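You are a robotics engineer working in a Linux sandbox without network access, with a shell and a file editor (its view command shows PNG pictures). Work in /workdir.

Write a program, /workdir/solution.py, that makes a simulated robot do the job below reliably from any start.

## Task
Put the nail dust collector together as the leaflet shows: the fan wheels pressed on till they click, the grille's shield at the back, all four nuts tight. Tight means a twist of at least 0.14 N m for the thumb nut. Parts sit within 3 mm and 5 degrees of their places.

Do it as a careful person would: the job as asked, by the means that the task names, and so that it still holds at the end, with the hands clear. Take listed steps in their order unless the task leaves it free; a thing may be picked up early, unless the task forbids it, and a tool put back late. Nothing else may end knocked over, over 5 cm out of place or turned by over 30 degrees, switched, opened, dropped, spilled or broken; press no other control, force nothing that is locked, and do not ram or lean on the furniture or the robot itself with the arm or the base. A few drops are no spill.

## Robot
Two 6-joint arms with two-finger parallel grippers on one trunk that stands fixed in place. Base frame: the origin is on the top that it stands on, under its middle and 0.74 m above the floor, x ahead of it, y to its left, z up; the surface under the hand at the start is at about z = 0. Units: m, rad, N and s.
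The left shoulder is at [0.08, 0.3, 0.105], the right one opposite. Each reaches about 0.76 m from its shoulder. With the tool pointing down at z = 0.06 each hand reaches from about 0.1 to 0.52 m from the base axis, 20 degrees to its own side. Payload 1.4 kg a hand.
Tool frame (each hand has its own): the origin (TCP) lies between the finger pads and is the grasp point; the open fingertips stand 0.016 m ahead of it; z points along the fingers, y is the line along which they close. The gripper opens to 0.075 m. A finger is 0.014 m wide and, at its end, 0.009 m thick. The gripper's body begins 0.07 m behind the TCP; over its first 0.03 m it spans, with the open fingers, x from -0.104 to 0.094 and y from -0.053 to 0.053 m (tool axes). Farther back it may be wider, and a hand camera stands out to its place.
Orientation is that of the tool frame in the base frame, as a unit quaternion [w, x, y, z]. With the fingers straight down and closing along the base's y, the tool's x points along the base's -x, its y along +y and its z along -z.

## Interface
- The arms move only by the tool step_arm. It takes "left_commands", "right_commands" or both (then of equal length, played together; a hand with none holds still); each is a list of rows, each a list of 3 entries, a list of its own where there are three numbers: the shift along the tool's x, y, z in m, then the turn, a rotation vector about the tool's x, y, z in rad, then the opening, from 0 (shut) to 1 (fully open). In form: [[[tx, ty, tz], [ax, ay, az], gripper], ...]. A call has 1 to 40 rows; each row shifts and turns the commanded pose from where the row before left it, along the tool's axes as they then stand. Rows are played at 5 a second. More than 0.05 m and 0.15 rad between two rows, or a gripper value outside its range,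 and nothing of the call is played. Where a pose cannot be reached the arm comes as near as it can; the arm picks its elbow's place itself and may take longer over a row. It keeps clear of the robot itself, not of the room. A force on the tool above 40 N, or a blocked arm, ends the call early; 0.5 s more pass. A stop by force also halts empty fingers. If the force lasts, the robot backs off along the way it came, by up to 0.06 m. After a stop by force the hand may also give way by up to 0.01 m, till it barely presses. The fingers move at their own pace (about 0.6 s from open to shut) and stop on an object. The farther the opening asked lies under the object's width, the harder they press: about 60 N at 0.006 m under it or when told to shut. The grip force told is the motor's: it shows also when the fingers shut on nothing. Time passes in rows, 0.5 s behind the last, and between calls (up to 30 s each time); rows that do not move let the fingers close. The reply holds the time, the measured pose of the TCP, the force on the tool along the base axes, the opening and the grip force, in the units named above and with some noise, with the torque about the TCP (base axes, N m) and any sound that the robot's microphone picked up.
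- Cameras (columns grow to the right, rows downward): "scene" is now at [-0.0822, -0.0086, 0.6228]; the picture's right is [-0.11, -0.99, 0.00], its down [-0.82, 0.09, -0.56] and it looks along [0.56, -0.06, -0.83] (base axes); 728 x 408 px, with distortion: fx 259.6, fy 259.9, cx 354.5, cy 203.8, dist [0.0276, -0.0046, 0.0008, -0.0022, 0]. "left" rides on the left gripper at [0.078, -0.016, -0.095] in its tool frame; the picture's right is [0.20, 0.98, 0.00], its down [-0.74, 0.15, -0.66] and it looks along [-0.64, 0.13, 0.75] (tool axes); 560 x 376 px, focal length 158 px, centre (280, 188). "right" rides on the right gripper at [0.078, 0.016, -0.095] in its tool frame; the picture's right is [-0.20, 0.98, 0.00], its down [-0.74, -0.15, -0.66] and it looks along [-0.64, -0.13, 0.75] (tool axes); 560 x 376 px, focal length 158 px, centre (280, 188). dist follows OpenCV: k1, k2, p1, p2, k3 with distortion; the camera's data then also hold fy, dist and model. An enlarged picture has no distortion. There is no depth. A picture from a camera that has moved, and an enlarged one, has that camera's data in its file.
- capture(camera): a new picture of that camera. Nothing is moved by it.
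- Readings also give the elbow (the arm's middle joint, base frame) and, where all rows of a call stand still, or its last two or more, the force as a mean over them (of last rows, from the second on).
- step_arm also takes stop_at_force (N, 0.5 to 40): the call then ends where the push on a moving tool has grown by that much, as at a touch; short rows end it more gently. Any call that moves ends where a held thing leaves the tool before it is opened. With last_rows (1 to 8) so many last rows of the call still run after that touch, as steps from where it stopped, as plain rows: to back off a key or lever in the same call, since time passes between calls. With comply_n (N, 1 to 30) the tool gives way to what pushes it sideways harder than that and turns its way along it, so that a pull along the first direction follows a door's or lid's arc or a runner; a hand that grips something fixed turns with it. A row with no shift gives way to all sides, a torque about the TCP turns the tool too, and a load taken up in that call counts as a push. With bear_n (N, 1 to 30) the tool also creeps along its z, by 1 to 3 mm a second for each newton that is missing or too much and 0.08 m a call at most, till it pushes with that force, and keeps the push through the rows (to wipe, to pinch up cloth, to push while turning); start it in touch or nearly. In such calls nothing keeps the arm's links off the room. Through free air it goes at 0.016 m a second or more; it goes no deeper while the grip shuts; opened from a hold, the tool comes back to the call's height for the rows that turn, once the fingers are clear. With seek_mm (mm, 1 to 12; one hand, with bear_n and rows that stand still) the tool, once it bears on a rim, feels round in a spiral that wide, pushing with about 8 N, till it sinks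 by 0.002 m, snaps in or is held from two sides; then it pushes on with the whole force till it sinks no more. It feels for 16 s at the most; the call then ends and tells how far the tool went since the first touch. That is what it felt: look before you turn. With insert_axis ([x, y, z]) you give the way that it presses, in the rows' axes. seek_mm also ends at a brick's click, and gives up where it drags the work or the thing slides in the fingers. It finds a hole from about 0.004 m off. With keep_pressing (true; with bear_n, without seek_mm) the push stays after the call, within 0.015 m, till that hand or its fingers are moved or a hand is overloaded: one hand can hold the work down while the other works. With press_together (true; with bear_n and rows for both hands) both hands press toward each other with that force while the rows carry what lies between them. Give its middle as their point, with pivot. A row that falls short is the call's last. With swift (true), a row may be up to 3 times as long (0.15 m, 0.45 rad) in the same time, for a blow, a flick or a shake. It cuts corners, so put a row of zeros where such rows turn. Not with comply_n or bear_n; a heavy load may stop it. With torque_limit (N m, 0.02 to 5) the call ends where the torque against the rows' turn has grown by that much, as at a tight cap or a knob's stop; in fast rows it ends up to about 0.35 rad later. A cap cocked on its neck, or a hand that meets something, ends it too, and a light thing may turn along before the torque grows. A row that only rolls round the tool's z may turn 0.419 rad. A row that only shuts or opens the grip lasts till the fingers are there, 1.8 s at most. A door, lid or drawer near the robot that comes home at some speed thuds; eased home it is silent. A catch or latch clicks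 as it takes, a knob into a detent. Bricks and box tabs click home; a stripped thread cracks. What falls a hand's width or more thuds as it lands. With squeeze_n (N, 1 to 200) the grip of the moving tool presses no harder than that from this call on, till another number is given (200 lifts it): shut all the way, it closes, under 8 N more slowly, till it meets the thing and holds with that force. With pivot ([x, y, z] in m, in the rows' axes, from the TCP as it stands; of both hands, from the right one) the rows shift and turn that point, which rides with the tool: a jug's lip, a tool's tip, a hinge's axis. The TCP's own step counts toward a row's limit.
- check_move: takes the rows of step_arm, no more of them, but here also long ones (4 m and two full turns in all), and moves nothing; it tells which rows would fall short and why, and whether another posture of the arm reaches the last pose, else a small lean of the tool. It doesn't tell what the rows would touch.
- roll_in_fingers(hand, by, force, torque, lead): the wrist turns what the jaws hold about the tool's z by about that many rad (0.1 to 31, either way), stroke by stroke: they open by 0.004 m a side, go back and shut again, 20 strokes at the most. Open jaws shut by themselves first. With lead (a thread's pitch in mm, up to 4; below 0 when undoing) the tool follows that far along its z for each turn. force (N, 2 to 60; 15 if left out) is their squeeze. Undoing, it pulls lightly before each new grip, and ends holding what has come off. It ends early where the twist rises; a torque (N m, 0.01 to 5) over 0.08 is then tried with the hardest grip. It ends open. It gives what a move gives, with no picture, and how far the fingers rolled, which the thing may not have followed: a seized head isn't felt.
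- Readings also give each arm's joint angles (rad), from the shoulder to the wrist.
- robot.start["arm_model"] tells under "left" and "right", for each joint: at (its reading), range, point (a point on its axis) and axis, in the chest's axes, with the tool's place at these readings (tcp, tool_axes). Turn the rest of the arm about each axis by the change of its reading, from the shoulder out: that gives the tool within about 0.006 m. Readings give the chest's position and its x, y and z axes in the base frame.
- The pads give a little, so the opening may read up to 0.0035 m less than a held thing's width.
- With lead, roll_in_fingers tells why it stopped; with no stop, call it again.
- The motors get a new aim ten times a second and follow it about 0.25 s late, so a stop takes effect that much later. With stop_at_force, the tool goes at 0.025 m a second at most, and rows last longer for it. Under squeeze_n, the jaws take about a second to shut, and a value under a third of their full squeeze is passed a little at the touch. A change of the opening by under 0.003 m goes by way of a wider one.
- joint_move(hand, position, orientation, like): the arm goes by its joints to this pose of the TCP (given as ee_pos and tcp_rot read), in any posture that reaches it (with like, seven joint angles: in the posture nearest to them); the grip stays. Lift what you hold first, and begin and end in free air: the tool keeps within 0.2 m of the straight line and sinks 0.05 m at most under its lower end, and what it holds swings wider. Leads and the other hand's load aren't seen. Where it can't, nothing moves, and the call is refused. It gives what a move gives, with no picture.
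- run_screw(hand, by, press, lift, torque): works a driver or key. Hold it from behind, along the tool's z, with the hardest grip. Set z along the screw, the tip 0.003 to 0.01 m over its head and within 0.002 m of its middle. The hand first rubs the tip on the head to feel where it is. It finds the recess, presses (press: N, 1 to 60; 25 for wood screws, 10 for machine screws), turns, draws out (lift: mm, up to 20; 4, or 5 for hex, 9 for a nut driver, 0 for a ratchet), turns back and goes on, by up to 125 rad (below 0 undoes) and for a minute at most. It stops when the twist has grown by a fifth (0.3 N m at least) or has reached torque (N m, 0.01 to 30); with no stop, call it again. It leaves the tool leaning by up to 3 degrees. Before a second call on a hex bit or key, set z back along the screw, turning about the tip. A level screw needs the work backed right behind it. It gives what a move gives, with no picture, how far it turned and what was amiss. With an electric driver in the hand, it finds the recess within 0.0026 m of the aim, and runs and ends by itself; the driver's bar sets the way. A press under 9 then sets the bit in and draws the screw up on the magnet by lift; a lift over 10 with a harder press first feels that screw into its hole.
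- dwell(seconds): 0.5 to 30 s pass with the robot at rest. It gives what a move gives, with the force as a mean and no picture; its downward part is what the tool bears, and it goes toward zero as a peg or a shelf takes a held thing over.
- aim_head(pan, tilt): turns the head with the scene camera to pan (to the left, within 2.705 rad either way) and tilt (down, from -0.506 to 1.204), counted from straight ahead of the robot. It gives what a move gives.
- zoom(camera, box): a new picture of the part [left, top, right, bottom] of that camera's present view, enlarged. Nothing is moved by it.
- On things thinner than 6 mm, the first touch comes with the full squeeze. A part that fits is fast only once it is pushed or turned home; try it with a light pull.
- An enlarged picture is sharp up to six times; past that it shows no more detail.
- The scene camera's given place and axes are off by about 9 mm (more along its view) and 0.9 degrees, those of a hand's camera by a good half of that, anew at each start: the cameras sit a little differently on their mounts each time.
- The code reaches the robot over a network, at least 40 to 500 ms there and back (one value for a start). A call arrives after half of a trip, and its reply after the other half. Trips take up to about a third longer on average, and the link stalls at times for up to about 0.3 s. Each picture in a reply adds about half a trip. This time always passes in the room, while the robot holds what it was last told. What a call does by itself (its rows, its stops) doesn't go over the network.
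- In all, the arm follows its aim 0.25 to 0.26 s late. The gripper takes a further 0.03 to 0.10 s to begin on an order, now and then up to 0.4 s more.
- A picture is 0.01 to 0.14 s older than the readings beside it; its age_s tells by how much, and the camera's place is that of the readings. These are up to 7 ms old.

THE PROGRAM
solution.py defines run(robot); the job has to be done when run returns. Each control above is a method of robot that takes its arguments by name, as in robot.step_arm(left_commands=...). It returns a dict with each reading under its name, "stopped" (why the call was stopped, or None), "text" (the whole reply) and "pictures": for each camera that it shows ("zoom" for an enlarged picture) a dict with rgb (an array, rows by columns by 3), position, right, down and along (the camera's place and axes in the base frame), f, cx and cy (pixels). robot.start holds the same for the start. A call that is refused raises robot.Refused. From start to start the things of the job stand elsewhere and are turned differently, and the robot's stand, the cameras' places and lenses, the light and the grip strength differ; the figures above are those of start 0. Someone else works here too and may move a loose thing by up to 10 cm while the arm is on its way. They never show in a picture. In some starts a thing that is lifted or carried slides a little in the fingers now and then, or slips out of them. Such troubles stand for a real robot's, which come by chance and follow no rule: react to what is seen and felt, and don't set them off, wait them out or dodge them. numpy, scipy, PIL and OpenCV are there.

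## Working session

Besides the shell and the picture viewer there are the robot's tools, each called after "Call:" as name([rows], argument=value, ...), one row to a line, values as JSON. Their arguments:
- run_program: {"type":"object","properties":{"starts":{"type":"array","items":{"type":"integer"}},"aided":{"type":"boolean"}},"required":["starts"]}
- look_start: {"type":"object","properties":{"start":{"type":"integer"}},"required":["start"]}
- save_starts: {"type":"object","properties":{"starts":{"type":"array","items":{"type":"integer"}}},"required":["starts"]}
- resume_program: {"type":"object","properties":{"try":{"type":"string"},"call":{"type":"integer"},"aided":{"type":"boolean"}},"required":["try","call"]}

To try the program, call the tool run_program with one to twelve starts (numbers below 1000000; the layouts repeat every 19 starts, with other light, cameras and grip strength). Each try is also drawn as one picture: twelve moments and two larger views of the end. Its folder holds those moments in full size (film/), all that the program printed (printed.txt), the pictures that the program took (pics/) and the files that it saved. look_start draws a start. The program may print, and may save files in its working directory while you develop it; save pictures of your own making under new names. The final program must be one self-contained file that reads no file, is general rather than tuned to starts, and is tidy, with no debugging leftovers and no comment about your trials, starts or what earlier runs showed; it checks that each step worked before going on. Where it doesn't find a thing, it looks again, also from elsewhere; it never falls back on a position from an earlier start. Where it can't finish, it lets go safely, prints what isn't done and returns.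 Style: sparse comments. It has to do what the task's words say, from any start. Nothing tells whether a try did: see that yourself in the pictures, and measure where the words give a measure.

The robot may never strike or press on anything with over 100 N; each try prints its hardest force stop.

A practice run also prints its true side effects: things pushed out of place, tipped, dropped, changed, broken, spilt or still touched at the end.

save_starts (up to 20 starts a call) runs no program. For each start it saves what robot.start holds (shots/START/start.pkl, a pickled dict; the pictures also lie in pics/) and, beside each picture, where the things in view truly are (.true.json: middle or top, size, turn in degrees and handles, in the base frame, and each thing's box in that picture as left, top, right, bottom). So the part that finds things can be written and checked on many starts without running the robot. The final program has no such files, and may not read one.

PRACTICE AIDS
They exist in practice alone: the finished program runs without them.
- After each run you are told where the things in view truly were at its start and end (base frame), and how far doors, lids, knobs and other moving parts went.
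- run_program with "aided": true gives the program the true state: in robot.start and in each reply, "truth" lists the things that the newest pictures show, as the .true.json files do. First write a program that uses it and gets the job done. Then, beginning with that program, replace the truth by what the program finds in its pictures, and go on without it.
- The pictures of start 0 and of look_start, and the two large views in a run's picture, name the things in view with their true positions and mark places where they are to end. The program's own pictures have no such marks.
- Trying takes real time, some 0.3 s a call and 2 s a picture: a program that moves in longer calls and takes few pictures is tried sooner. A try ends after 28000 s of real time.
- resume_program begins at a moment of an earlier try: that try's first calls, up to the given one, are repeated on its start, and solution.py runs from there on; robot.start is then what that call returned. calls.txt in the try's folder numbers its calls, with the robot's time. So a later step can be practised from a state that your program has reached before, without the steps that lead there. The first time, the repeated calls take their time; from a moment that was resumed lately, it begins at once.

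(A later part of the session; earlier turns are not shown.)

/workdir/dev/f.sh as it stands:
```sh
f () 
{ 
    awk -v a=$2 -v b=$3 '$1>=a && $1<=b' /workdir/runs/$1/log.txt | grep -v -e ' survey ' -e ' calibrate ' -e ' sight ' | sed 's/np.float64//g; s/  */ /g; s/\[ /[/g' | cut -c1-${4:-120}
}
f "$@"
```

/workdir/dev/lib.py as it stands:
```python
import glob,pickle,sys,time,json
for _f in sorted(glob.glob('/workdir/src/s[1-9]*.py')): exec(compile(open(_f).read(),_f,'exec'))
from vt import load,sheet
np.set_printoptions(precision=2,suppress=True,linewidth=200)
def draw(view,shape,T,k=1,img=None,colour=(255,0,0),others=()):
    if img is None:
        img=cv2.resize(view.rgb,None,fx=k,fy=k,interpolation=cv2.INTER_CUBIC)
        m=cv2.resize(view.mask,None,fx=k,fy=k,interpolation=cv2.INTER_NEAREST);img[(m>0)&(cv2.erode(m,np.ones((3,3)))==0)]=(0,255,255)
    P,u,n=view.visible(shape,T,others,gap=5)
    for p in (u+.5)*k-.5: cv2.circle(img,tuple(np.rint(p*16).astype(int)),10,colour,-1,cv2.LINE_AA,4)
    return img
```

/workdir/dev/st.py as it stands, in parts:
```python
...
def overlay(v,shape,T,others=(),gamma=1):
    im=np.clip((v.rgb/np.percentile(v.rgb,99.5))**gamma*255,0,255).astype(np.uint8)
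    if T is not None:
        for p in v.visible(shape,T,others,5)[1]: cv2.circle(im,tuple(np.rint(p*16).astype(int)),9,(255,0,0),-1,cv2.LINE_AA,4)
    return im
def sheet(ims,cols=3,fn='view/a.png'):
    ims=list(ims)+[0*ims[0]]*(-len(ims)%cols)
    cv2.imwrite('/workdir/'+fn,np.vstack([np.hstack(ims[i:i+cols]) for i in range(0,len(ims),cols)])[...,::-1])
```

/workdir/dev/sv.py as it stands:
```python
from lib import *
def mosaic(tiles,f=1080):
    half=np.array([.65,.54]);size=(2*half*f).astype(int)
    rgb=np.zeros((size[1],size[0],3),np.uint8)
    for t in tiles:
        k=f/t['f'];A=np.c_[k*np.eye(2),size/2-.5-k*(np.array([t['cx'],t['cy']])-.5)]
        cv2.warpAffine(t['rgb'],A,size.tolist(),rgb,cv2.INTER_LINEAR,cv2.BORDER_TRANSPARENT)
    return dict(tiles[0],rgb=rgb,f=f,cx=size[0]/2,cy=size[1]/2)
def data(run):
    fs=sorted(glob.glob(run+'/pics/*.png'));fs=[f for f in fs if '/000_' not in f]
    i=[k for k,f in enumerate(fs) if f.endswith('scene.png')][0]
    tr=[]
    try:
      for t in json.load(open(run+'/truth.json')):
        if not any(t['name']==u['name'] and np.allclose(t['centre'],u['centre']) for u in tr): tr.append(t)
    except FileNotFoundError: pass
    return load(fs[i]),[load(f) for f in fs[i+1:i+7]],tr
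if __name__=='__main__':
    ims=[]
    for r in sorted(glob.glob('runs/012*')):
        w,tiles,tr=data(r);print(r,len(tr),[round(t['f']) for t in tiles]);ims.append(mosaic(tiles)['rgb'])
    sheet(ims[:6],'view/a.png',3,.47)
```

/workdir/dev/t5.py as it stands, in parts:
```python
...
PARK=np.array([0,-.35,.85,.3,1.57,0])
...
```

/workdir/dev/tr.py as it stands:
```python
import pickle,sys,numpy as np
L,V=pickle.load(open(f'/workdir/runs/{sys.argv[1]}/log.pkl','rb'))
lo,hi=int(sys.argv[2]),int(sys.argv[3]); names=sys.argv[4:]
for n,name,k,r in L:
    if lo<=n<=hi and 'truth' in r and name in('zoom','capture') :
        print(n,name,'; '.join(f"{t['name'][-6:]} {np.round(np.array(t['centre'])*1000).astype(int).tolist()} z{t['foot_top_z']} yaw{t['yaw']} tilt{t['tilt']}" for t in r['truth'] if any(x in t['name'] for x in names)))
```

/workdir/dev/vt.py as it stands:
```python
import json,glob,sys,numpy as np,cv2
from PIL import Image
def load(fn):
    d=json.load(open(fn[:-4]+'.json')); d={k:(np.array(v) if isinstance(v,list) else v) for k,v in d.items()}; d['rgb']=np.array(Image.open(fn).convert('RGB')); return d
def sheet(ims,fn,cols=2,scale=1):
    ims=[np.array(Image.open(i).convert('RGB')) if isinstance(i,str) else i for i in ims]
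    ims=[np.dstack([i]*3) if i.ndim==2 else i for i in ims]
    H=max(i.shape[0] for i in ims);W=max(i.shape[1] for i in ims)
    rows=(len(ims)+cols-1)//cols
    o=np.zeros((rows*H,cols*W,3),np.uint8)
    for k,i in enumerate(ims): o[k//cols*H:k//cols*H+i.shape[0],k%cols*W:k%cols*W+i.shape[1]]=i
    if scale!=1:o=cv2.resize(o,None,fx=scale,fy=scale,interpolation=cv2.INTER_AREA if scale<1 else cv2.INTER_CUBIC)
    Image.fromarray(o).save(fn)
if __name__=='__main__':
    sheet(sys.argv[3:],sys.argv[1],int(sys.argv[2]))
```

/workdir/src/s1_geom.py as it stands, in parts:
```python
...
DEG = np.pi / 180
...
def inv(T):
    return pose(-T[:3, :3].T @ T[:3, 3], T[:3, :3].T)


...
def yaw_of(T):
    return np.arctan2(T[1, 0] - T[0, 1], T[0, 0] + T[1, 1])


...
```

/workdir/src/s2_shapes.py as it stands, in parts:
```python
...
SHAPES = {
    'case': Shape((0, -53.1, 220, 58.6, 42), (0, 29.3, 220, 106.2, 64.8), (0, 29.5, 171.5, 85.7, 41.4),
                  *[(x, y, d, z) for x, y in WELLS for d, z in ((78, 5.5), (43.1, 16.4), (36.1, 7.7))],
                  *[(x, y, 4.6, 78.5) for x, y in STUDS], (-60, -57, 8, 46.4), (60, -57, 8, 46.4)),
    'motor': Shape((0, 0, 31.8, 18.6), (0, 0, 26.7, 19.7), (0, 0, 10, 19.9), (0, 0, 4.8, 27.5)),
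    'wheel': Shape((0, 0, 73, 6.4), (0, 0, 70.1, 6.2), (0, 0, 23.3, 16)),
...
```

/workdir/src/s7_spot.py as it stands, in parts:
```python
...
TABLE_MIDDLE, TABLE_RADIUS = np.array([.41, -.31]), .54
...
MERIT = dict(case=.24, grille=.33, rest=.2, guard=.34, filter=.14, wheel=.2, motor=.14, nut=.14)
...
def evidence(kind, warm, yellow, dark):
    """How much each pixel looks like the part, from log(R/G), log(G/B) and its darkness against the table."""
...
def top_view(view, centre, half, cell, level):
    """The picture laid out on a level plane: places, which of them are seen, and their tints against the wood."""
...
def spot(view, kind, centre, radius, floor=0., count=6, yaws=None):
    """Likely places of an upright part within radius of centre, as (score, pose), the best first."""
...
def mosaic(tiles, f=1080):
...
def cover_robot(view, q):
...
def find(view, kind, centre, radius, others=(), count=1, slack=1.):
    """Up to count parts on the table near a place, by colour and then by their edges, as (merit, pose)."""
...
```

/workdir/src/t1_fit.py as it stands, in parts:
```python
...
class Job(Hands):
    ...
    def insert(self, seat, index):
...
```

```bash
cd /workdir; sed -n 1,146p src/s7_spot.py; grep -h 'seated rest' runs/039_*/log.txt | cut -c1-90
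```

```text
# ---------------------------------------------------------------- spotting parts by colour and silhouette

SKINS = dict(SHAPES, filter=Shape(*[(x, 0, 3, 84, 8.8) for x in (-38, 38)], *[(0, y, 79, 3, 8.8) for y in (-40.5, 40.5)],
                                  (0, 0, 6.2, 40.3, 20.3)),
             rest=Shape((0, 0, 194, 47, 11), (0, 0, 186, 42, 31)))
TABLE_MIDDLE, TABLE_RADIUS = np.array([.41, -.31]), .54
WOOD = np.array([.15, .21])
MERIT = dict(case=.24, grille=.33, rest=.2, guard=.34, filter=.14, wheel=.2, motor=.14, nut=.14)


def ramp(x, low, high):
    return np.clip((x - low) / (high - low), 0, 1)


def disc(radius):
    return cv2.getStructuringElement(cv2.MORPH_ELLIPSE, (2 * int(radius) + 1,) * 2)


def evidence(kind, warm, yellow, dark):
    """How much each pixel looks like the part, from log(R/G), log(G/B) and its darkness against the table."""
    gold = ramp(yellow - warm, .2, .4) * ramp(warm, 0, .1)
    black = ramp(dark, .2, .65) * ramp(-yellow, -.3, -.15) * ramp(warm, -.35, -.2)
    return {
        'case': lambda: ramp(-yellow - warm, -.3, -.16) * ramp(warm, -.25, -.15) * ramp(yellow, -.2, -.1),
        'motor': lambda: np.maximum(gold, black),
        'gold': lambda: gold,
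        'wheel': lambda: ramp(-warm - yellow, .1, .5) * ramp(-yellow, .05, .25),
        'guard': lambda: ramp(dark, .15, .6) * ramp(-yellow, -.35, -.15) * ramp(warm, -.2, -.1),
        'filter': lambda: ramp(-warm, .08, .28) * ramp(yellow, -.2, 0),
        'grille': lambda: ramp(warm - .35 * yellow, .14, .25) * ramp(yellow, -.05, .07),
        'nut': lambda: black,
        'rest': lambda: np.maximum(ramp(warm - yellow, .15, .35) * ramp(-yellow, -.12, -.02), .6 * black),
    }[kind]().astype(np.float32)


def hulls(shape, T):
    circle = np.linspace(0, 2 * np.pi, 20, endpoint=False)
    for p in shape.prisms:
        ring = (np.c_[np.cos(circle), np.sin(circle)] * p[2] if len(p) == 4
                else np.array([[1, 1], [1, -1], [-1, -1], [-1, 1]]) * p[2:4]) / 2 + p[:2]
        yield move(T, np.vstack([np.c_[ring, np.full(len(ring), z)] for z in (0, p[-1])]))


def top_view(view, centre, half, cell, level):
    """The picture laid out on a level plane: places, which of them are seen, and their tints against the wood."""
    xy = np.asarray(centre) + cell * np.stack(np.mgrid[-half:half + 1, -half:half + 1], -1)
    X = move(inv(view.T), np.dstack([xy, np.full(xy.shape[:2], level)]))
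    u = view.project(X)
    known = view.shows(u, 0) & (X[..., 2] > .02)
    warm, yellow, light = np.moveaxis(view.sample(view.tints, u), 2, 0)
    wood = known & (np.abs(yellow - warm - .05) < .1) & (np.abs(warm - WOOD[0]) < .13)
    if wood.sum() < 100:
        return xy, known, warm, yellow, np.percentile(view.tints[..., 2], 70) - light
    size = 2 * int(.06 / cell) + 1
    share = cv2.blur(wood.astype(np.float32), (size, size))
    local = (cv2.blur(light * wood, (size, size)) + .03 * np.median(light[wood])) / (share + .03)
    return xy, known, warm + WOOD[0] - np.median(warm[wood]), yellow + WOOD[1] - np.median(yellow[wood]), local - light


def spot(view, kind, centre, radius, floor=0., count=6, yaws=None):
    """Likely places of an upright part within radius of centre, as (score, pose), the best first."""
    shape, eye = SKINS[kind], view.T[:3, 3]
    cell = np.clip(shape.half.max() / 30, .0015, .005)
    level = floor + shape.prisms[0][-1] * .6
    pad = int((np.hypot(*shape.half) + shape.top + .012) / cell)
    xy, known, *tints = top_view(view, centre, int(radius / cell) + pad, cell, level)
    E = evidence(kind, *tints)
    if kind in ('guard', 'grille', 'wheel'):
        E = cv2.morphologyEx(E * known, cv2.MORPH_CLOSE, disc(3 if kind == 'wheel' else 1))
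    E = (E * known).astype(np.float32)
    if yaws is None:
        yaws = [0] if shape.round else np.arange(0, 360 if kind in ('case', 'grille') else 180, 5) * DEG
    scores = []
    for yaw in yaws:
        inside = np.zeros((2 * pad + 1,) * 2, np.uint8)
        for P in hulls(shape, flat(*centre, yaw, floor)):
            cast = eye[:2] + (P[:, :2] - eye[:2]) * (eye[2] - level) / np.maximum(eye[2] - P[:, 2:], .01)
            corners = ((cast - centre) / cell + pad)[:, ::-1] * 16
            cv2.fillConvexPoly(inside, cv2.convexHull(corners.astype(np.int32)), 1, shift=4)
        around = cv2.dilate(inside, disc(4)) - inside
        template = inside / inside.sum() - around / max(around.sum(), 1) * (2 if kind in ('nut', 'motor') else 1)
        scores.append(cv2.matchTemplate(E, template.astype(np.float32), cv2.TM_CCORR))
    best, turn = np.max(scores, 0), np.argmax(scores, 0)
    xy = xy[pad:-pad, pad:-pad]
    best[np.linalg.norm(xy - centre, axis=2) > radius] = 0
    if kind in ('motor', 'nut'):
        gold = cv2.blur(evidence('gold', *tints) * known, (19, 19))[pad:-pad, pad:-pad]
        best *= ramp(gold, .01, .08) if kind == 'motor' else ramp(-gold, -.15, -.05)
    found = []
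    while len(found) < count and best.max() > .15:
        i = np.unravel_index(best.argmax(), best.shape)
        found.append((float(best[i]), flat(*xy[i], yaws[turn[i]], floor)))
        best[np.linalg.norm(xy - xy[i], axis=2) < 1.6 * shape.half.min()] = 0
    return found


def mosaic(tiles, f=1080):
    size = (np.array([1.3, 1.08]) * f).astype(int)
    rgb = np.zeros((size[1], size[0], 3), np.uint8)
    for tile in tiles:
        k = f / tile['f']
        shift = size / 2 - .5 - k * (np.array([tile['cx'], tile['cy']]) - .5)
        cv2.warpAffine(tile['rgb'], np.c_[k * np.eye(2), shift], size.tolist(), rgb, borderMode=cv2.BORDER_TRANSPARENT)
    return View(dict(tiles[0], rgb=rgb, f=f, cx=size[0] / 2, cy=size[1] / 2))


def cover_robot(view, q):
    joints, ball = chain(q)[1], unit(np.random.default_rng(0).normal(size=(60, 3)))
    links = (([*FOOT, 0], joints[1], .04), (joints[1], joints[2], .045), (joints[2], joints[3], .055), (0 * UP, .3 * UP, .045))
    plate = [(FOOT[0] + x, FOOT[1] + y, 0) for x in (-.042, .042) for y in (-.105, .105)]
    for points in [np.vstack([a + ball * radius, b + ball * radius]) for a, b, radius in links] + [plate]:
        X = move(inv(view.T), points)
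        if np.sum(X[:, 2] > .02) > 2:
            view.cover(X[X[:, 2] > .02])


def find(view, kind, centre, radius, others=(), count=1, slack=1.):
    """Up to count parts on the table near a place, by colour and then by their edges, as (merit, pose)."""
    shape, camera, found = SHAPES[kind], inv(view.T), []
    others = [(t.shape, camera @ t.T) for t in others]
    spread = np.r_[.008, .008, np.array([.002, .004, .004]) * slack, .001 if shape.round else .06]
    candidates = spot(view, kind, centre, radius, count=count + 2)
    for score, T in candidates:
        if score < .65 * candidates[:count][-1][0]:
            break
        guesses = [T]
        if shape.top > .025 and not shape.round:
            yaws = yaw_of(T) + np.arange(-12, 13, 2) * DEG
            guesses = [G for flip in ((0,) if kind == 'rest' else (0, np.pi))
                       for _, G in spot(view, kind, T[:2, 3], .08, count=1, yaws=yaws + flip)] or guesses
        span = np.clip(shape.half.max() / 4, .008, .03) * view.f / (camera @ T)[2, 3]
        fits = [locate(view, shape, camera @ G, spread, span, others, rounds=1 - shape.round) for G in guesses]
        T, quality, _ = max(fits, key=lambda fit: fit[1])
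        if .25 < quality < .6 and not shape.round:
            again = locate(view, shape, camera @ levelled(view.T @ T), spread, span, others)
            T, quality = again[:2] if again[1] > quality else (T, quality)
        found.append((score * quality, view.T @ T))
    best = []
    for merit, T in sorted(found, key=lambda f: -f[0]):
        if merit > MERIT[kind] and all(apart(T, other) > 1.6 * shape.half.min() for _, other in best):
            best.append((merit, T))
    return best[:count]


1062 2250s seated rest 0.88 [-0.8 -1.6  1.3 -0.4 -1.7 -0.5] 
1162 2343s seated rest 0.83 [ 0.4 -0.2  2.4 -0.  -0.5 -0.4] 
1135 2022s seated rest 0.84 [ 0.7 -0.2  0.9 -0.3 -1.1 -0.6] 
1349 2272s seated rest 0.82 [ 1.3 -0.1  3.   0.3 -1.2 -0.2] 
1153 2162s seated rest 0.81 [ 1.2  0.8  1.2  0.4 -0.4 -0.7] 
1539 2922s seated rest 0.8 [-1.  -1.3  2.6 -0.1 -2.1 -0.5] 
```

```bash
cd /workdir; ls runs/039_start17/pics | head -8; cat dev/t5.py; cat > dev/t29.py <<'E'
import os,sys; os.chdir('/workdir'); sys.path.insert(0,'dev')
from st import *
np.set_printoptions(precision=2,suppress=True)
run='runs/039_start17'
fns=sorted(glob.glob(run+'/pics/*.png'),key=lambda x:int(x.split('/')[-1].split('_')[0]))
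z=[f for f in fns if 'zoom' in f][:6]
view=mosaic([load(f) for f in z])
cover_robot(view,PARK)
c=spot(view,'case',TABLE_MIDDLE,.45,count=3);print([(round(s,2),T[:2,3],yaw_of(T)/DEG) for s,T in c])
MERIT['case']=0
f=find(view,'case',TABLE_MIDDLE,.45,slack=6);print([(round(s,2),T[:3,3],yaw_of(T)/DEG) for s,T in f])
im=overlay(view,SHAPES['case'],inv(view.T)@f[0][1] if f else None)
xy,known,*t=top_view(view,TABLE_MIDDLE,110,.004,.025);E=evidence('case',*t)
im=cv2.resize(im,None,fx=.7,fy=.7,interpolation=cv2.INTER_AREA);im[:221,:221]=(E[::-1,::-1]*255)[...,None]
sheet([im],1)
E
python3 dev/t29.py
```

```text
000_left.json
000_left.png
000_right.json
000_right.png
000_scene.json
000_scene.png
004_scene.json
004_scene.png
from lib import *
from sv import data
PARK=np.array([0,-.35,.85,.3,1.57,0])
COUNT=dict(case=1,grille=1,rest=1,guard=1,filter=2,wheel=2,motor=2,nut=4)
for k in MERIT: MERIT[k]=0.03
ims=[]
for r in sorted(glob.glob('runs/012*')):
    w,tiles,tr=data(r);v=mosaic(tiles);cover_robot(v,PARK);out=r[-2:];t0=time.time();things=[];im=v.rgb.copy()
    for k,n in COUNT.items():
        P=np.array([t['centre'][:2]+[t['yaw']] for t in tr if t['name'].endswith(k)])
        c=find(v,k,(.38,-.28),.5,count=n+(k!='case'),slack=6 if k=='case' else 1)
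        if k=='case':
            T=c[0][1];v.T=flat(*P[0,:2],P[0,2]*DEG)@inv(T)@v.T;c[0]=(c[0][0],flat(*P[0,:2],P[0,2]*DEG))
        out+=f' {k[:3]}:'+','.join((f'[{d/MM:.0f}]' if d<.025 else 'X')+f'{m*100:.0f}' for m,T in c[:n+1] for d in[np.linalg.norm(P[:,:2]-T[:2,3],axis=1).min()])
        for m,T in c[:n]:
            draw(v,SHAPES[k],inv(v.T)@T,img=im)
            for H in hulls(SHAPES[k],T): v.cover(move(inv(v.T),H))
        if k=='case':
            w=View(w);w.T=v.T;T=find_leaflet(w,P[0,:2]);t=[t for t in json.load(open(r+'/truth.json'))+json.load(open(f'shots/{int(r[-2:])%19}/pics/000_scene.true.json'))['things'] if t['name'].endswith('leaflet')]
            if t: d=untwist(inv(flat(*t[0]['centre'][:2],t[0]['yaw']*DEG))@T);out+=f' leaf {d[0]/MM:.0f} {d[1]/MM:.0f} {d[5]/DEG:.0f}'
            for H in hulls(SHAPES['leaflet'],T): v.cover(move(inv(v.T),H))
    print(out,round(time.time()-t0,1))
    im[v.mask>0,2]=160
    ims.append(im[:900,150:])
sheet(ims[:2]+ims[7:9],'view/a.png',2,.55)
[(0.65, array([ 0.57, -0.3 ]), np.float64(-149.99999999999997)), (0.38, array([ 0.3 , -0.57]), np.float64(130.0)), (0.3, array([ 0.44, -0.68]), np.float64(40.0))]
[(np.float64(0.11), array([ 0.57, -0.32,  0.01]), np.float64(43.197883548039286))]
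```

View /workdir/view/a.png

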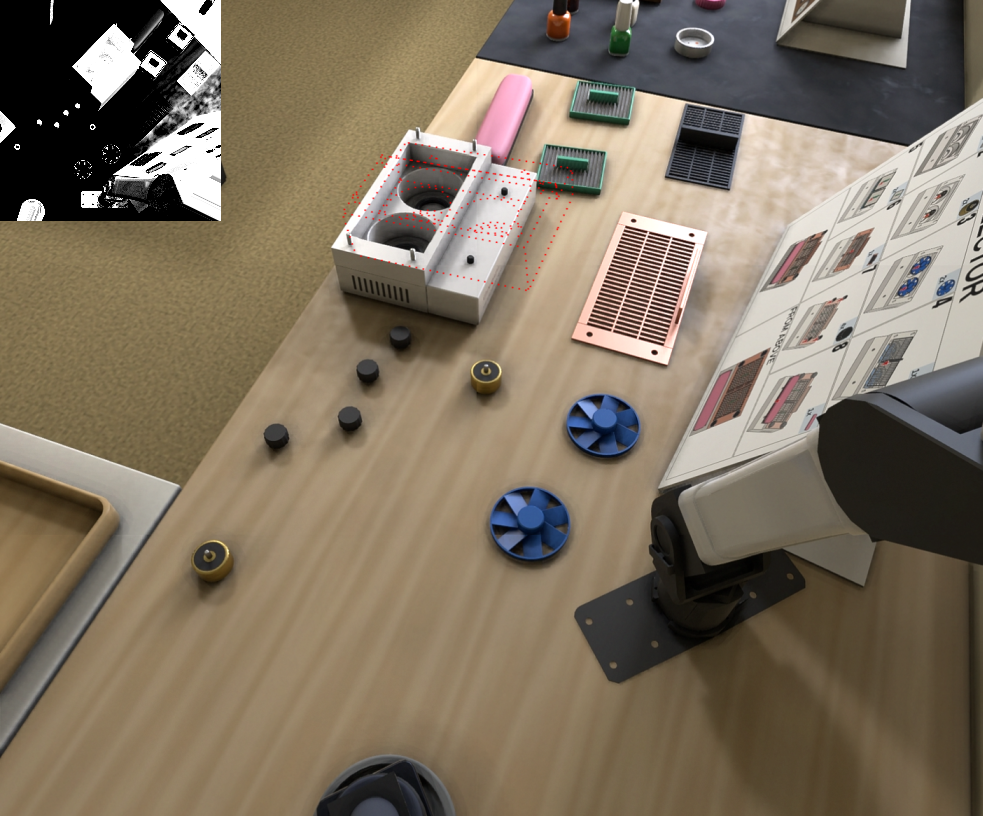

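```bash
cd /workdir; f(){ bash dev/f.sh $1 $2 $3 130; echo ----; }; f 039_start16 245 269; f 039_start16 305 326; f 039_start16 610 670; f 039_start18 410 432; f 039_start25 76 85;  f 039_start25 560 594 | grep -v -e held -e 'measure case'
```

```text
248 403s measure case 0.64 [0.5 -0.1 2.1 -0.1 -0.6 -0.1] #39
251 409s settled 0.48 
252 409s held 0.4 0.29 [0.1 0.4 0.5 -0. 0.5 -0. ] #40
252 409s held 1 0.45 [-4.3 -0.6 3.6 -0.8 10. -0.4] #41
252 409s held 5 0.6 [-4. 1. 0.4 2.3 17.1 -1.1] #42
253 409s measure case 0.6 [0.2 -0.8 2.2 -0.2 -0.7 0.1] #43
253 409s hover [1.6 0.8 9.8 10.6 -13.4 -0.7] 
257 420s settled 0.17 
258 420s held 0.4 0.61 [-0.3 -0.4 0.6 -1.3 1.6 -0.3] #44
259 420s measure case 0.69 [-0.3 1.1 2. 0.1 -0.9 -0.1] #45
259 420s hover [1.1 0.7 10.8 -0.3 -2.4 0. ] 
260 422s settled 0.32 
261 422s held 0.4 0.65 [-0. -0.2 -0. -0.5 0.1 -0.1] #46
262 422s measure case 0.71 [0.7 0.1 2.1 0.1 -0.8 0. ] #47
262 422s hover [0.6 -0.9 9.9 -0.3 -0.3 -0.2] 
266 429s put [2. 1.4 -1.4 0.5 -0.2 0.4] 
269 433s TROUBLE the wheel did not go in 
----
306 489s settled 0.43 
307 489s held 0.4 0.41 [-1. 0.4 -0.5 1.4 4.8 -0. ] #52
307 489s held 1 0.62 [-2.9 0.3 0.3 0.6 11.9 -0.4] #53
308 489s measure case 0.61 [1.2 -0.6 2.5 -0.1 -0.4 0.1] #54
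308 489s hover [1.6 0.1 10. 6.8 -10.1 -0.3] 
312 499s settled 0.62 
313 499s held 0.4 0.69 [0.3 -0.2 0.3 -0.4 -0.7 -0. ] #55
314 499s measure case 0.62 [-1.5 0.6 2.7 0.2 -0.5 -0.1] #56
314 499s hover [-0.8 1.8 10.7 -0.5 -0.1 0.1] 
317 505s settled 0.59 
318 505s held 0.4 0.68 [0.1 -0. 0.2 -0.1 -0.4 -0. ] #57
319 505s measure case 0.66 [0.7 -0.1 2.1 0.1 -0.7 0.1] #58
319 505s hover [0.6 -0.7 11.8 -0.7 0.1 0. ] 
323 512s put [1.5 1.9 -1.9 0.2 -0.2 0.2] 
326 516s TROUBLE the wheel did not go in 
----
610 916s fetch nut [152.9 -110.4] [(6.1)] 
612 924s fell short [-16.9 1.1 0.1 7.2 -2.7 145.8] 
615 928s fell short [-13.5 0.9 0.1 6.2 -2.7 121.3] 
616 928s TROUBLE the arm does not get there 
628 940s measure case 0.68 [-0.3 0.4 0.1 0.2 -0.2 0. ] #118
633 940s fetch nut [152.7 -110.3] [(6.0)] 
633 940s TROUBLE no way leads there 
645 961s measure case 0.71 [0. 0. 0.2 0.2 -0.2 0. ] #119
652 961s fetch nut [152.6 -110.3] [(6.0)] 
652 961s TROUBLE no way leads there 
664 983s measure case 0.72 [-0. 0. 0.2 0.2 -0.2 -0. ] #120
----
410 729s measure wheel 0.74 [1.8 5.2 -1.3 0.7 0.2 1. ] #60
413 734s at grasp wheel 1.1 [1.7 0.1 2.4 -0.1 0.2 -0.4] [0.1 -0.2 -0.5 0.3 0.5 0.2] 
414 735s grip 22.7 55.7 [2.2 -0. 3.2 0. 0.6 -0. ] 
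416 736s held 1 0.68 [0.1 -0.9 1.4 1. -0.5 0.2] #61
416 736s turn 3.5 
421 747s measure case 0.69 [-1.7 -1.9 4.2 0.3 -1.5 -0.1] #62
424 753s settled 0.48 
425 753s held 0.4 0.43 [-0.1 -0.1 -0.4 -0.5 0.3 0.2] #63
425 753s held 1 0.43 [-0.1 -0.1 -0.1 -0.5 0. -0.2] #64
425 753s held 5 0.43 [-0.1 -0.1 0.2 -0.7 -0.3 0.1] #65
429 766s put [0.8 1.8 0.3 0.3 -0. 0.1] 
432 770s TROUBLE the wheel did not go in 
----
79 131s measure case 0.63 [-0.1 -0. -0.2 -0. -0. -0. ] #9
79 131s case place 0.33 50 140 [] 4.1 
81 146s fell short [0.3 2. -4.3 2.3 -0.2 -0.2] 
84 148s fell short [0.4 -1. 2.7 -1.5 -0.1 -0.2] 
85 149s TROUBLE the arm does not get there 
----
561 830s settled 0.48 
563 830s hover [0.7 1. 23.1 0.5 -1.3 0.1] 
569 842s settled 2.78 
571 842s hover [1.2 -4.2 20.8 -0.8 0.6 0. ] 
577 854s settled 3.07 
579 854s hover [0.8 -3.8 21.6 -1.7 0.4 -0. ] 
585 866s settled 1.57 
587 866s hover [0.4 1.9 25.4 0.4 -1. 0.3] 
591 875s put [-1.4 -1.6 12.2 -1.1 1.1 0. ] 
594 879s TROUBLE the filter did not go in 
----
```

```bash
cd /workdir; bash dev/f.sh 039_start25 550 590 130 | grep -e held -e 'measure case' -e grip; python3 dev/tr.py 039_start25 556 590 filter | cut -c1-150 | awk 'NR%2==0'; python3 dev/tr.py 039_start16 240 262 wheel | cut -c1-150;  bash dev/f.sh 039_start16 236 247 130; bash dev/f.sh 039_start16 664 700 130; python3 - <<'E'
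import sys; sys.path.insert(0,'/workdir/dev')
from vt import sheet
sheet([f'/workdir/runs/039_start{s}/o{i:03d}.jpg' for s,i in ((16,38),(16,40),(16,42),(18,61),(18,63),(18,62))],'/workdir/view/a.png',3)
E
```

```text
556 821s held 0.4 0.43 [3.1 0.8 2.2 0.7 -2.9 1.7] #100
556 821s held 1 0.53 [3.4 0.4 1.7 0.4 -8.8 2. ] #101
557 821s measure case 0.64 [-0.6 -0.3 1.7 -0. -0.4 -0.1] #102
562 830s held 0.4 0.53 [-0.4 -0.6 0.9 1.5 -0.5 0. ] #103
563 830s measure case 0.7 [0.6 0.1 1.5 -0.1 -0.5 0.1] #104
570 842s held 0.4 0.59 [0.6 -0.6 -0.3 -0.6 0.1 0.1] #105
571 842s measure case 0.72 [-1. -0. 1.1 -0.1 -0.4 -0.1] #106
578 854s held 0.4 0.47 [-0.2 -0.6 0.5 -0.2 0.8 0.2] #107
579 854s measure case 0.71 [0.4 0.1 1.3 -0.1 -0.6 0.1] #108
586 866s held 0.4 0.56 [0.5 0.3 1.8 1.1 -0.6 0.3] #109
587 866s measure case 0.63 [-0. 0. 1.1 -0. -0.5 -0.1] #110
557 zoom filter [221, -44, 80] z[0.058, 0.102] yaw139.0 tilt13; filter [289, -97, 56] z[0.045, 0.066] yaw140.0 tilt0
563 zoom filter [220, -45, 76] z[0.061, 0.091] yaw137.0 tilt4; filter [289, -97, 56] z[0.045, 0.066] yaw140.0 tilt0
571 zoom filter [223, -42, 74] z[0.058, 0.09] yaw137.0 tilt6; filter [289, -97, 56] z[0.045, 0.066] yaw140.0 tilt0
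579 zoom filter [224, -43, 74] z[0.059, 0.09] yaw136.0 tilt5; filter [289, -97, 56] z[0.045, 0.066] yaw140.0 tilt0
587 zoom filter [221, -47, 76] z[0.06, 0.093] yaw136.0 tilt6; filter [289, -97, 56] z[0.045, 0.066] yaw140.0 tilt0
244 zoom  wheel [187, -298, 8] z[0.0, 0.016] yaw151.0 tilt0;  wheel [114, -189, 32] z[0.023, 0.041] yaw-117.0 tilt1
248 zoom  wheel [187, -298, 8] z[0.0, 0.016] yaw151.0 tilt0;  wheel [270, -81, 99] z[0.076, 0.123] yaw-97.0 tilt19
252 zoom  wheel [187, -298, 8] z[0.0, 0.016] yaw151.0 tilt0;  wheel [270, -82, 49] z[0.025, 0.073] yaw-97.0 tilt20
253 zoom  wheel [187, -298, 8] z[0.0, 0.016] yaw151.0 tilt0;  wheel [270, -82, 49] z[0.025, 0.073] yaw-97.0 tilt20
258 zoom  wheel [187, -298, 8] z[0.0, 0.016] yaw151.0 tilt0;  wheel [270, -80, 49] z[0.038, 0.06] yaw-98.0 tilt4
259 zoom  wheel [187, -298, 8] z[0.0, 0.016] yaw151.0 tilt0;  wheel [270, -80, 49] z[0.038, 0.06] yaw-98.0 tilt4
261 zoom  wheel [187, -298, 8] z[0.0, 0.016] yaw151.0 tilt0;  wheel [270, -82, 48] z[0.039, 0.057] yaw-98.0 tilt2
262 zoom  wheel [187, -298, 8] z[0.0, 0.016] yaw151.0 tilt0;  wheel [270, -82, 48] z[0.039, 0.057] yaw-98.0 tilt2
238 388s measure wheel 0.66 [2.8 1.3 -3.2 0. 0.5 -2. ] #37
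241 393s at grasp wheel 0.2 [-0.5 -0.1 -0.5 -0.4 -0.2 -0.1] [0.1 0.1 -0.6 0.6 0.3 0.4] 
242 394s grip 22.5 56.8 [-0.6 0. -0.6 -0. -0.2 -0. ] 
244 396s held 1 0.57 [-0. 0. 0.8 0.4 -0.4 -0.4] #38
244 396s turn 0.0 
664 983s measure case 0.72 [-0. 0. 0.2 0.2 -0.2 -0. ] #120
671 983s fetch nut [152.7 -110.4] [] 
684 983s stow nut 8.2 [152.7 -110.4] [326.9 -340.9] 
687 1009s measure nut 0.65 [3.5 -0. 0.6 -0.1 -0.8 -0.4] #121
690 1014s at grasp nut 0.9 [-0.4 1. 1.9 -0.2 -0.3 -0.3] [-0.1 -0.7 -0.1 0.3 0.3 0.1] 
691 1015s grip 20.9 56.7 [-0.3 0. 2.4 -0. -0.2 -0. ] 
695 1027s put [-3.6 0.1 -1.2 0.3 0.9 0.5] 
698 1030s fetch nut [330.5 -341. ] [(2.2), (2.2), (2.1)] 
```

View /workdir/view/a.png

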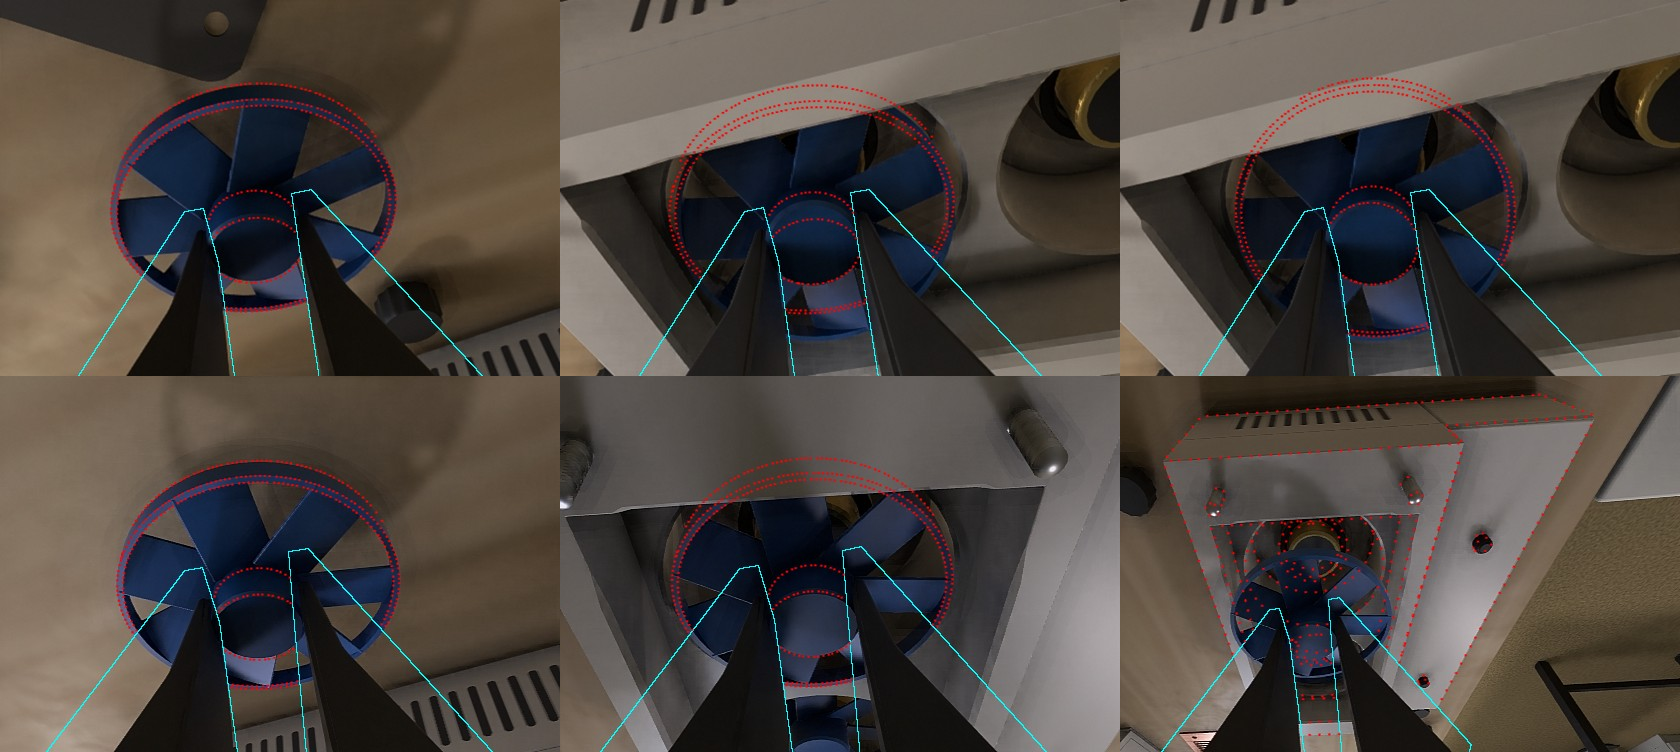

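```bash
cd /workdir; cat > dev/t30.py <<'E'
import os,sys; os.chdir('/workdir'); sys.path.insert(0,'dev')
from st import *
np.set_printoptions(precision=2,suppress=True)
L,V=pickle.load(open(f'runs/{sys.argv[1]}/log.pkl','rb'))
for n,name,k,r in L:
    if int(sys.argv[2])<=n<=int(sys.argv[3]) and name in('check_move','step_arm','joint_move'):
        t=[x for x in r['text'].split('\n') if 'short' in x or 'reach' in x or 'meet' in x]
        print(n,name,len(k.get('right_commands',[])),np.array(r.get('right_ee_pos',[])),np.delete(r['right_joint angles'],2) if 'right_joint angles' in r else '',' '.join(t)[:260])
E
python3 dev/t30.py 039_start16 602 690; grep -l 'fell short' runs/03[89]*/log.txt | wc -l; grep 'fell short' runs/03[89]*/log.txt | cut -c6-110
```

```text
602 step_arm 2 [ 0.19 -0.07  0.09] [ 0.87 -0.09  2.05  1.14  1.54  1.54] 
603 step_arm 1 [ 0.19 -0.07  0.09] [ 0.87 -0.09  2.05  1.14  1.53  1.53] 
604 step_arm 3 [ 0.19 -0.07  0.11] [ 0.87 -0.09  1.96  1.24  1.54  1.53] 
606 check_move 10 []  every row is in reach
607 check_move 10 []  every row is in reach
608 check_move 10 []  every row is in reach
609 check_move 10 []  every row is in reach
610 check_move 10 []  every row is in reach
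611 step_arm 31 [ 0.09 -0.18  0.06] [ 1.17 -0.36  2.38  1.19  1.65  0.63] right hand out of reach, approached as far as the arm can: row 11 (row 11: the arm would meet the robot's body; short by 0.007 m and 0.14 rad)
612 step_arm 2 [ 0.09 -0.18  0.06] [ 1.17 -0.36  2.38  1.19  1.65  0.63] 
613 joint_move 0 [ 0.09 -0.18  0.06] [ 1.17 -0.36  2.38  1.19  1.64  0.63] 
614 step_arm 22 [ 0.1  -0.19  0.06] [ 1.22 -0.36  2.38  1.18  1.65  0.2 ] right hand out of reach, approached as far as the arm can: row 5 (row 5: the arm would meet the robot's body; short by 0.003 m and 0.122 rad)
615 step_arm 2 [ 0.1  -0.19  0.06] [ 1.23 -0.36  2.38  1.18  1.65  0.21] 
616 joint_move 0 [ 0.1  -0.19  0.06] [ 1.23 -0.36  2.38  1.18  1.64  0.21] 
617 step_arm 1 [ 0.1  -0.19  0.06] [ 1.23 -0.36  2.38  1.18  1.64  0.21] 
618 step_arm 5 [ 0.1  -0.19  0.1 ] [ 1.22 -0.38  2.25  1.34  1.64  0.2 ] 
619 joint_move 0 [ 0.1  -0.19  0.1 ] [ 1.22 -0.38  2.25  1.34  1.64  0.2 ] 
620 step_arm 29 [ 0.27 -0.29  0.73] [ 0.02 -0.33  0.85  0.28  1.56  0.03] 
621 step_arm 2 [ 0.27 -0.3   0.73] [ 0.02 -0.33  0.85  0.27  1.58  0.02] 
629 check_move 10 []  every row is in reach
630 check_move 10 []  every row is in reach
631 check_move 10 []  every row is in reach
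632 check_move 10 []  every row is in reach
633 check_move 10 []  every row is in reach
634 step_arm 1 [ 0.27 -0.3   0.73] [ 0.01 -0.33  0.85  0.27  1.57  0.02] 
635 step_arm 4 [ 0.26 -0.3   0.77] [ 0.   -0.13  0.5   0.33  1.56  0.03] 
636 joint_move 0 [ 0.26 -0.3   0.77] [ 0.01 -0.15  0.52  0.32  1.56  0.03] 
637 step_arm 3 [ 0.26 -0.29  0.74] [ 0.02 -0.33  0.84  0.27  1.56  0.03] 
638 step_arm 2 [ 0.26 -0.3   0.74] [-0.   -0.33  0.84  0.27  1.55  0.04] 
646 check_move 10 []  every row is in reach
647 check_move 10 []  right hand would fall short: row 10 (row 10: the arm would meet the robot's body; short by 0.004 m and 0.017 rad; no clear posture reaches the last pose from here; it does with the tool turned by [0.07, -0.262, 0.0] rad about the base axes)
648 check_move 10 []  right hand would fall short: row 10 (row 10: the arm would meet the robot's body; short by 0.004 m and 0.017 rad; no clear posture reaches the last pose from here; it does with the tool turned by [0.052, -0.262, 0.0] rad about the base axes)
649 check_move 10 []  every row is in reach
650 check_move 10 []  every row is in reach
651 check_move 10 []  every row is in reach
652 check_move 10 []  every row is in reach
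653 step_arm 1 [ 0.26 -0.3   0.74] [ 0.   -0.33  0.84  0.27  1.56  0.03] 
654 step_arm 4 [ 0.26 -0.3   0.77] [ 0.01 -0.12  0.46  0.35  1.56  0.03] 
655 joint_move 0 [ 0.26 -0.3   0.77] [ 0.01 -0.12  0.46  0.35  1.56  0.03] 
656 step_arm 4 [ 0.26 -0.29  0.74] [ 0.   -0.33  0.84  0.27  1.55  0.04] 
657 step_arm 2 [ 0.26 -0.3   0.74] [-0.02 -0.33  0.84  0.27  1.54  0.05] 
665 check_move 10 []  right hand would fall short: row 10 (row 10: the arm would meet the robot's body; short by 0.004 m and 0.017 rad; no clear posture reaches the last pose from here; it does with the tool turned by [-0.14, -0.227, -0.035] rad about the base axes)
666 check_move 10 []  every row is in reach
667 check_move 10 []  right hand would fall short: row 10 (row 10: the arm would meet the robot's body; short by 0.012 m and 0.035 rad; no clear posture reaches the last pose from here; it does with the tool turned by [-0.244, -0.052, -0.07] rad about the base axes)
668 check_move 10 []  every row is in reach
669 check_move 10 []  right hand would fall short: row 10 (row 10: the arm would meet the robot's body; short by 0.013 m and 0.035 rad; no clear posture reaches the last pose from here; it does with the tool turned by [0.07, -0.262, 0.0] rad about the base axes)
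670 check_move 10 []  every row is in reach
671 check_move 10 []  right hand would fall short: row 10 (row 10: the arm would meet the robot's body; short by 0.004 m and 0.017 rad; no clear posture reaches the last pose from here; it does with the tool turned by [-0.14, -0.227, -0.035] rad about the base axes)
672 check_move 10 []  right hand would fall short: row 10 (row 10: the arm would meet the robot's body; short by 0.004 m and 0.017 rad; no clear posture reaches the last pose from here; it does with the tool turned by [-0.14, -0.227, -0.035] rad about the base axes)
673 check_move 10 []  right hand would fall short: row 10 (row 10: the arm would meet the robot's body; short by 0.013 m and 0.035 rad; no clear posture reaches the last pose from here; it does with the tool turned by [0.07, -0.262, 0.0] rad about the base axes)
674 check_move 10 []  every row is in reach
675 check_move 10 []  right hand would fall short: row 10 (row 10: the arm would meet the robot's body; short by 0.012 m and 0.035 rad; no clear posture reaches the last pose from here; it does with the tool turned by [-0.244, -0.052, -0.07] rad about the base axes)
676 check_move 10 []  every row is in reach
677 check_move 10 []  every row is in reach
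678 check_move 10 []  right hand would fall short: row 10 (row 10: the arm would meet the robot's body; short by 0.012 m and 0.035 rad; no clear posture reaches the last pose from here; it does with the tool turned by [-0.244, -0.052, -0.07] rad about the base axes)
679 check_move 10 []  right hand would fall short: row 10 (row 10: the arm would meet the robot's body; short by 0.004 m and 0.017 rad; no clear posture reaches the last pose from here; it does with the tool turned by [-0.14, -0.227, -0.035] rad about the base axes)
680 check_move 10 []  every row is in reach
681 check_move 10 []  every row is in reach
682 check_move 10 []  right hand would fall short: row 10 (row 10: the arm would meet the robot's body; short by 0.013 m and 0.035 rad; no clear posture reaches the last pose from here; it does with the tool turned by [0.07, -0.262, 0.0] rad about the base axes)
683 check_move 10 []  every row is in reach
684 check_move 10 []  every row is in reach
685 step_arm 28 [ 0.13 -0.1   0.13] [ 1.63 -0.59  2.35  1.04  1.83 -1.49] 
686 step_arm 2 [ 0.14 -0.1   0.13] [ 1.62 -0.59  2.35  1.04  1.84 -1.49] 
688 step_arm 5 [ 0.14 -0.09  0.05] [ 1.61 -0.31  2.46  0.87  1.87 -1.49] 
689 step_arm 6 [ 0.14 -0.1   0.03] [ 1.59 -0.27  2.5   0.82  1.84 -1.52] 
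690 step_arm 3 [ 0.14 -0.11  0.02] [ 1.59 -0.19  2.5   0.82  1.84 -1.52] 
6
039_start10/log.txt:487 844s fell short [ 0.6  0.5 -2.7  1.7  0.5  0.1] 
039_start13/log.txt:343 584s fell short [ 0.5  0.5 -2.4  1.9 -0.   0.5] 
039_start16/log.txt:612 924s fell short [-16.9   1.1   0.1   7.2  -2.7 145.8] 
039_start16/log.txt:615 928s fell short [-13.5   0.9   0.1   6.2  -2.7 121.3] 
039_start18/log.txt:123 236s fell short [ 2.7  0.1 -0.1  0.2  1.7 -1.9] 
039_start18/log.txt:753 1396s fell short [ 0.4 13.1 -4.2 -8.9  0.  -0.1] 
039_start18/log.txt:765 1433s fell short [-0.   6.7 -2.1 -4.6 -0.2 -0.5] 
039_start18/log.txt:777 1466s fell short [ 0.1  6.5 -2.2 -4.5 -0.3 -0.2] 
039_start18/log.txt:798 1528s fell short [-0.4  4.3 -0.7 -3.7 -0.3 -0.3] 
039_start18/log.txt:810 1562s fell short [ 1.6  6.3 -1.9 -4.4  1.1  0.8] 
039_start18/log.txt:843 1642s fell short [ 0.6 13.5 -4.  -9.3  0.3  0.1] 
039_start18/log.txt:855 1675s fell short [ 0.2  6.4 -1.6 -5.   0.  -0.1] 
039_start18/log.txt:876 1740s fell short [ 0.7  5.2 -1.3 -3.8 -0.   0.5] 
039_start18/log.txt:888 1773s fell short [-1.1  9.5 -4.8 -3.8 -1.3 -1.1] 
039_start18/log.txt:900 1804s fell short [-0.5  4.8 -2.8 -2.  -0.1 -0.5] 
039_start18/log.txt:933 1883s fell short [ 0.4  7.9 -2.4 -5.3  0.1  0.2] 
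039_start18/log.txt:945 1910s fell short [ 0.1  6.6 -1.7 -4.9 -0.2 -0.5] 
039_start18/log.txt:966 1967s fell short [-0.5  5.8 -2.2 -3.1 -0.2 -0.4] 
039_start18/log.txt:978 1995s fell short [-0.2  4.4 -2.8 -1.8 -0.3 -0.3] 
039_start18/log.txt:990 2023s fell short [-0.8  4.4 -2.8 -2.  -0.5 -0.7] 
039_start2/log.txt:968 1783s fell short [ 0.1 -1.7  2.4 -1.4 -0.2 -0.2] 
039_start25/log.txt:81 146s fell short [ 0.3  2.  -4.3  2.3 -0.2 -0.2] 
039_start25/log.txt:84 148s fell short [ 0.4 -1.   2.7 -1.5 -0.1 -0.2] 
039_start25/log.txt:147 263s fell short [ 2.5 -0.4  1.1 -0.1  1.7 -1.7] 
039_start25/log.txt:1224 2101s fell short [-0.6  1.9 -2.8  2.6 -1.8 -1. ] 
```

```bash
cd /workdir; sed -n 1,84p src/s2_shapes.py; grep -n "def locate" -A22 src/*.py | cut -d- -f3-; grep -n GOOD src/s[1-8]*.py | head -3
```

```text
# ---------------------------------------------------------------- shapes of the parts

class Shape:
    """Upright boxes (x, y, width, depth, top) and discs (x, y, diameter, top) in mm; later ones override earlier."""

    def __init__(self, *prisms, slatted=False):
        self.prisms, self.slatted = [np.array(p, float) * MM for p in prisms], slatted
        self.top = max(p[-1] for p in self.prisms)
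        self.half = np.max([np.abs(p[:2]) + (p[2:4] if len(p) == 5 else p[2]) / 2 for p in self.prisms], 0)
        self.round = len(self.prisms[0]) == 4

    def height(self, xy):
        h = np.zeros(xy.shape[:-1])
        for p in self.prisms:
            dx, dy = np.abs(xy[..., 0] - p[0]), np.abs(xy[..., 1] - p[1])
            h[np.hypot(dx, dy) < p[2] / 2 if len(p) == 4 else (dx < p[2] / 2) & (dy < p[3] / 2)] = p[-1]
        return h

    @cached_property
    def grid(self):
        gx, gy = (np.arange(-h - MM, h + MM, MM / 2) for h in self.half)
        return self.height(np.stack(np.meshgrid(gx, gy, indexing='ij'), -1))

    def lookup(self, xy):
        i = np.clip(np.rint((xy + self.half + MM) / (MM / 2)).astype(int), 0, np.array(self.grid.shape) - 1)
        return self.grid[i[..., 0], i[..., 1]]

    @cached_property
    def sole(self):
        gx, gy = (np.linspace(-h, h, int(h / .008) + 3) for h in self.half)
        xy = np.stack(np.meshgrid(gx, gy), -1).reshape(-1, 2)
        if self.round:
            xy = unit(xy) * np.abs(xy).max(1, keepdims=True)
        return np.c_[xy, np.zeros(len(xy))]

    @staticmethod
    def upright_edge(xy, low, high):
        z = np.linspace(low, high, max(0, int((high - low) / MM)) + 2)[2:-2]
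        return np.c_[np.tile(xy, (len(z), 1)), z, np.tile([0, 0, 1, 1], (len(z), 1))]

    @cached_property
    def edges(self):
        """Rows of point, direction and the height of the wall that stands on the edge (1 where none does)."""
        edges = []
        for p in self.prisms:
            if len(p) == 4:
                a = np.linspace(0, 2 * np.pi, max(24, int(2 * np.pi * p[2] / MM)), endpoint=False)
                out = np.c_[np.cos(a), np.sin(a)]
                xy = p[:2] + out * p[2] / 2
            else:
                xy, out = [], []
                for n in np.array([[1., 0], [0, 1], [-1, 0], [0, -1]]):
                    t = n[::-1] * [-1, 1]
                    s = np.linspace(-1, 1, int(abs(t @ p[2:4]) / MM) + 2)[1:-1, None]
                    xy.append(p[:2] + (n + s * t) * p[2:4] / 2)
                    out.append(np.tile(n, (len(s), 1)))
                    corner = p[:2] + (n + t) * p[2:4] / 2
                    h = np.sort(self.height(corner + np.array([[1, 1], [1, -1], [-1, 1], [-1, -1]]) * .2 * MM))
                    edges.append(self.upright_edge(corner, *(h[2:] if h[3] - h[2] > h[1] - h[0] else h[:2])))
                xy, out = np.vstack(xy), np.vstack(out)
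            inner, outer = self.height(xy - out * .2 * MM), self.height(xy + out * .2 * MM)
            wall = np.abs(inner - outer)
            ok = (wall > .1 * MM) & (inner == p[-1])
            along = np.c_[-out[:, 1], out[:, 0], 0 * wall]
            edges.append(np.c_[xy, np.maximum(inner, outer), along, np.ones(len(xy))][ok])
            edges.append(np.c_[xy, np.minimum(inner, outer), along, wall][ok])
        return np.vstack(edges)

    def outline(self, eye):
        edges = [self.edges]
        for p in self.prisms:
            d = eye[:2] - p[:2]
            if len(p) == 4 and np.hypot(*d) > p[2]:
                for a in np.arctan2(d[1], d[0]) + np.array([1, -1]) * np.arccos(p[2] / 2 / np.hypot(*d)):
                    n = np.array([np.cos(a), np.sin(a)])
                    heights = self.lookup(p[:2] + n * (p[2] / 2 + np.array([[.45], [-.45]]) * MM))
                    edges.append(self.upright_edge(p[:2] + n * p[2] / 2, *heights))
        return np.vstack(edges)

    def solid(self, X):
        return self.lookup(X[..., :2]) > np.maximum(X[..., 2], 0) + .4 * MM

src/s6_calib.py:9:def locate(view, shape, T, spread, span, others=(), enough=.6, rounds=2):
    """Searches span pixels round T (camera frame); returns the best pose, its quality and its information."""
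    spread, random = np.asarray(spread, float), np.random.default_rng(0)
    best = T, 0., np.zeros((6, 6))
    for count in (0, 8, 24, 24, 24)[:rounds + 1]:
        guesses = [(T, best[0])[i % 2] @ twist(random.normal(size=6) * spread * 1.2) for i in range(count)] or [T]
        starts = sorted((s for guess in guesses for s in view.search(shape, guess, span, others)), key=lambda s: -s[0])
        for _, start in starts[:2 + count // 8]:
            result = view.fit(shape, start, spread, (8, 5, 3, 2.5), others)
            if best[1] < result[1] < enough:
                result = max(result, view.fit(shape, result[0], spread, (10, 6, 4, 2.5), others), key=lambda r: r[1])
            best = max(best, result, key=lambda r: r[1])
            if best[1] > enough:
                break
        if best[1] > enough:
            break
    if shape.slatted and spread[0] > MM:
        # One slat looks like the next, so every place along them is tried.
        starts = [best[0] @ flat(x, 0) for x in (inv(best[0]) @ T)[0, 3] + np.arange(-.028, .029, .004)]
        best = max([view.fit(shape, start, spread, (10, 6, 3, 2.5), others) for start in starts] + [best], key=lambda r: r[1])
    return best


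src/s6_calib.py:6:GOOD = .45
src/s6_calib.py:96:        if quality > GOOD:
src/s6_calib.py:99:        return quality > GOOD
```

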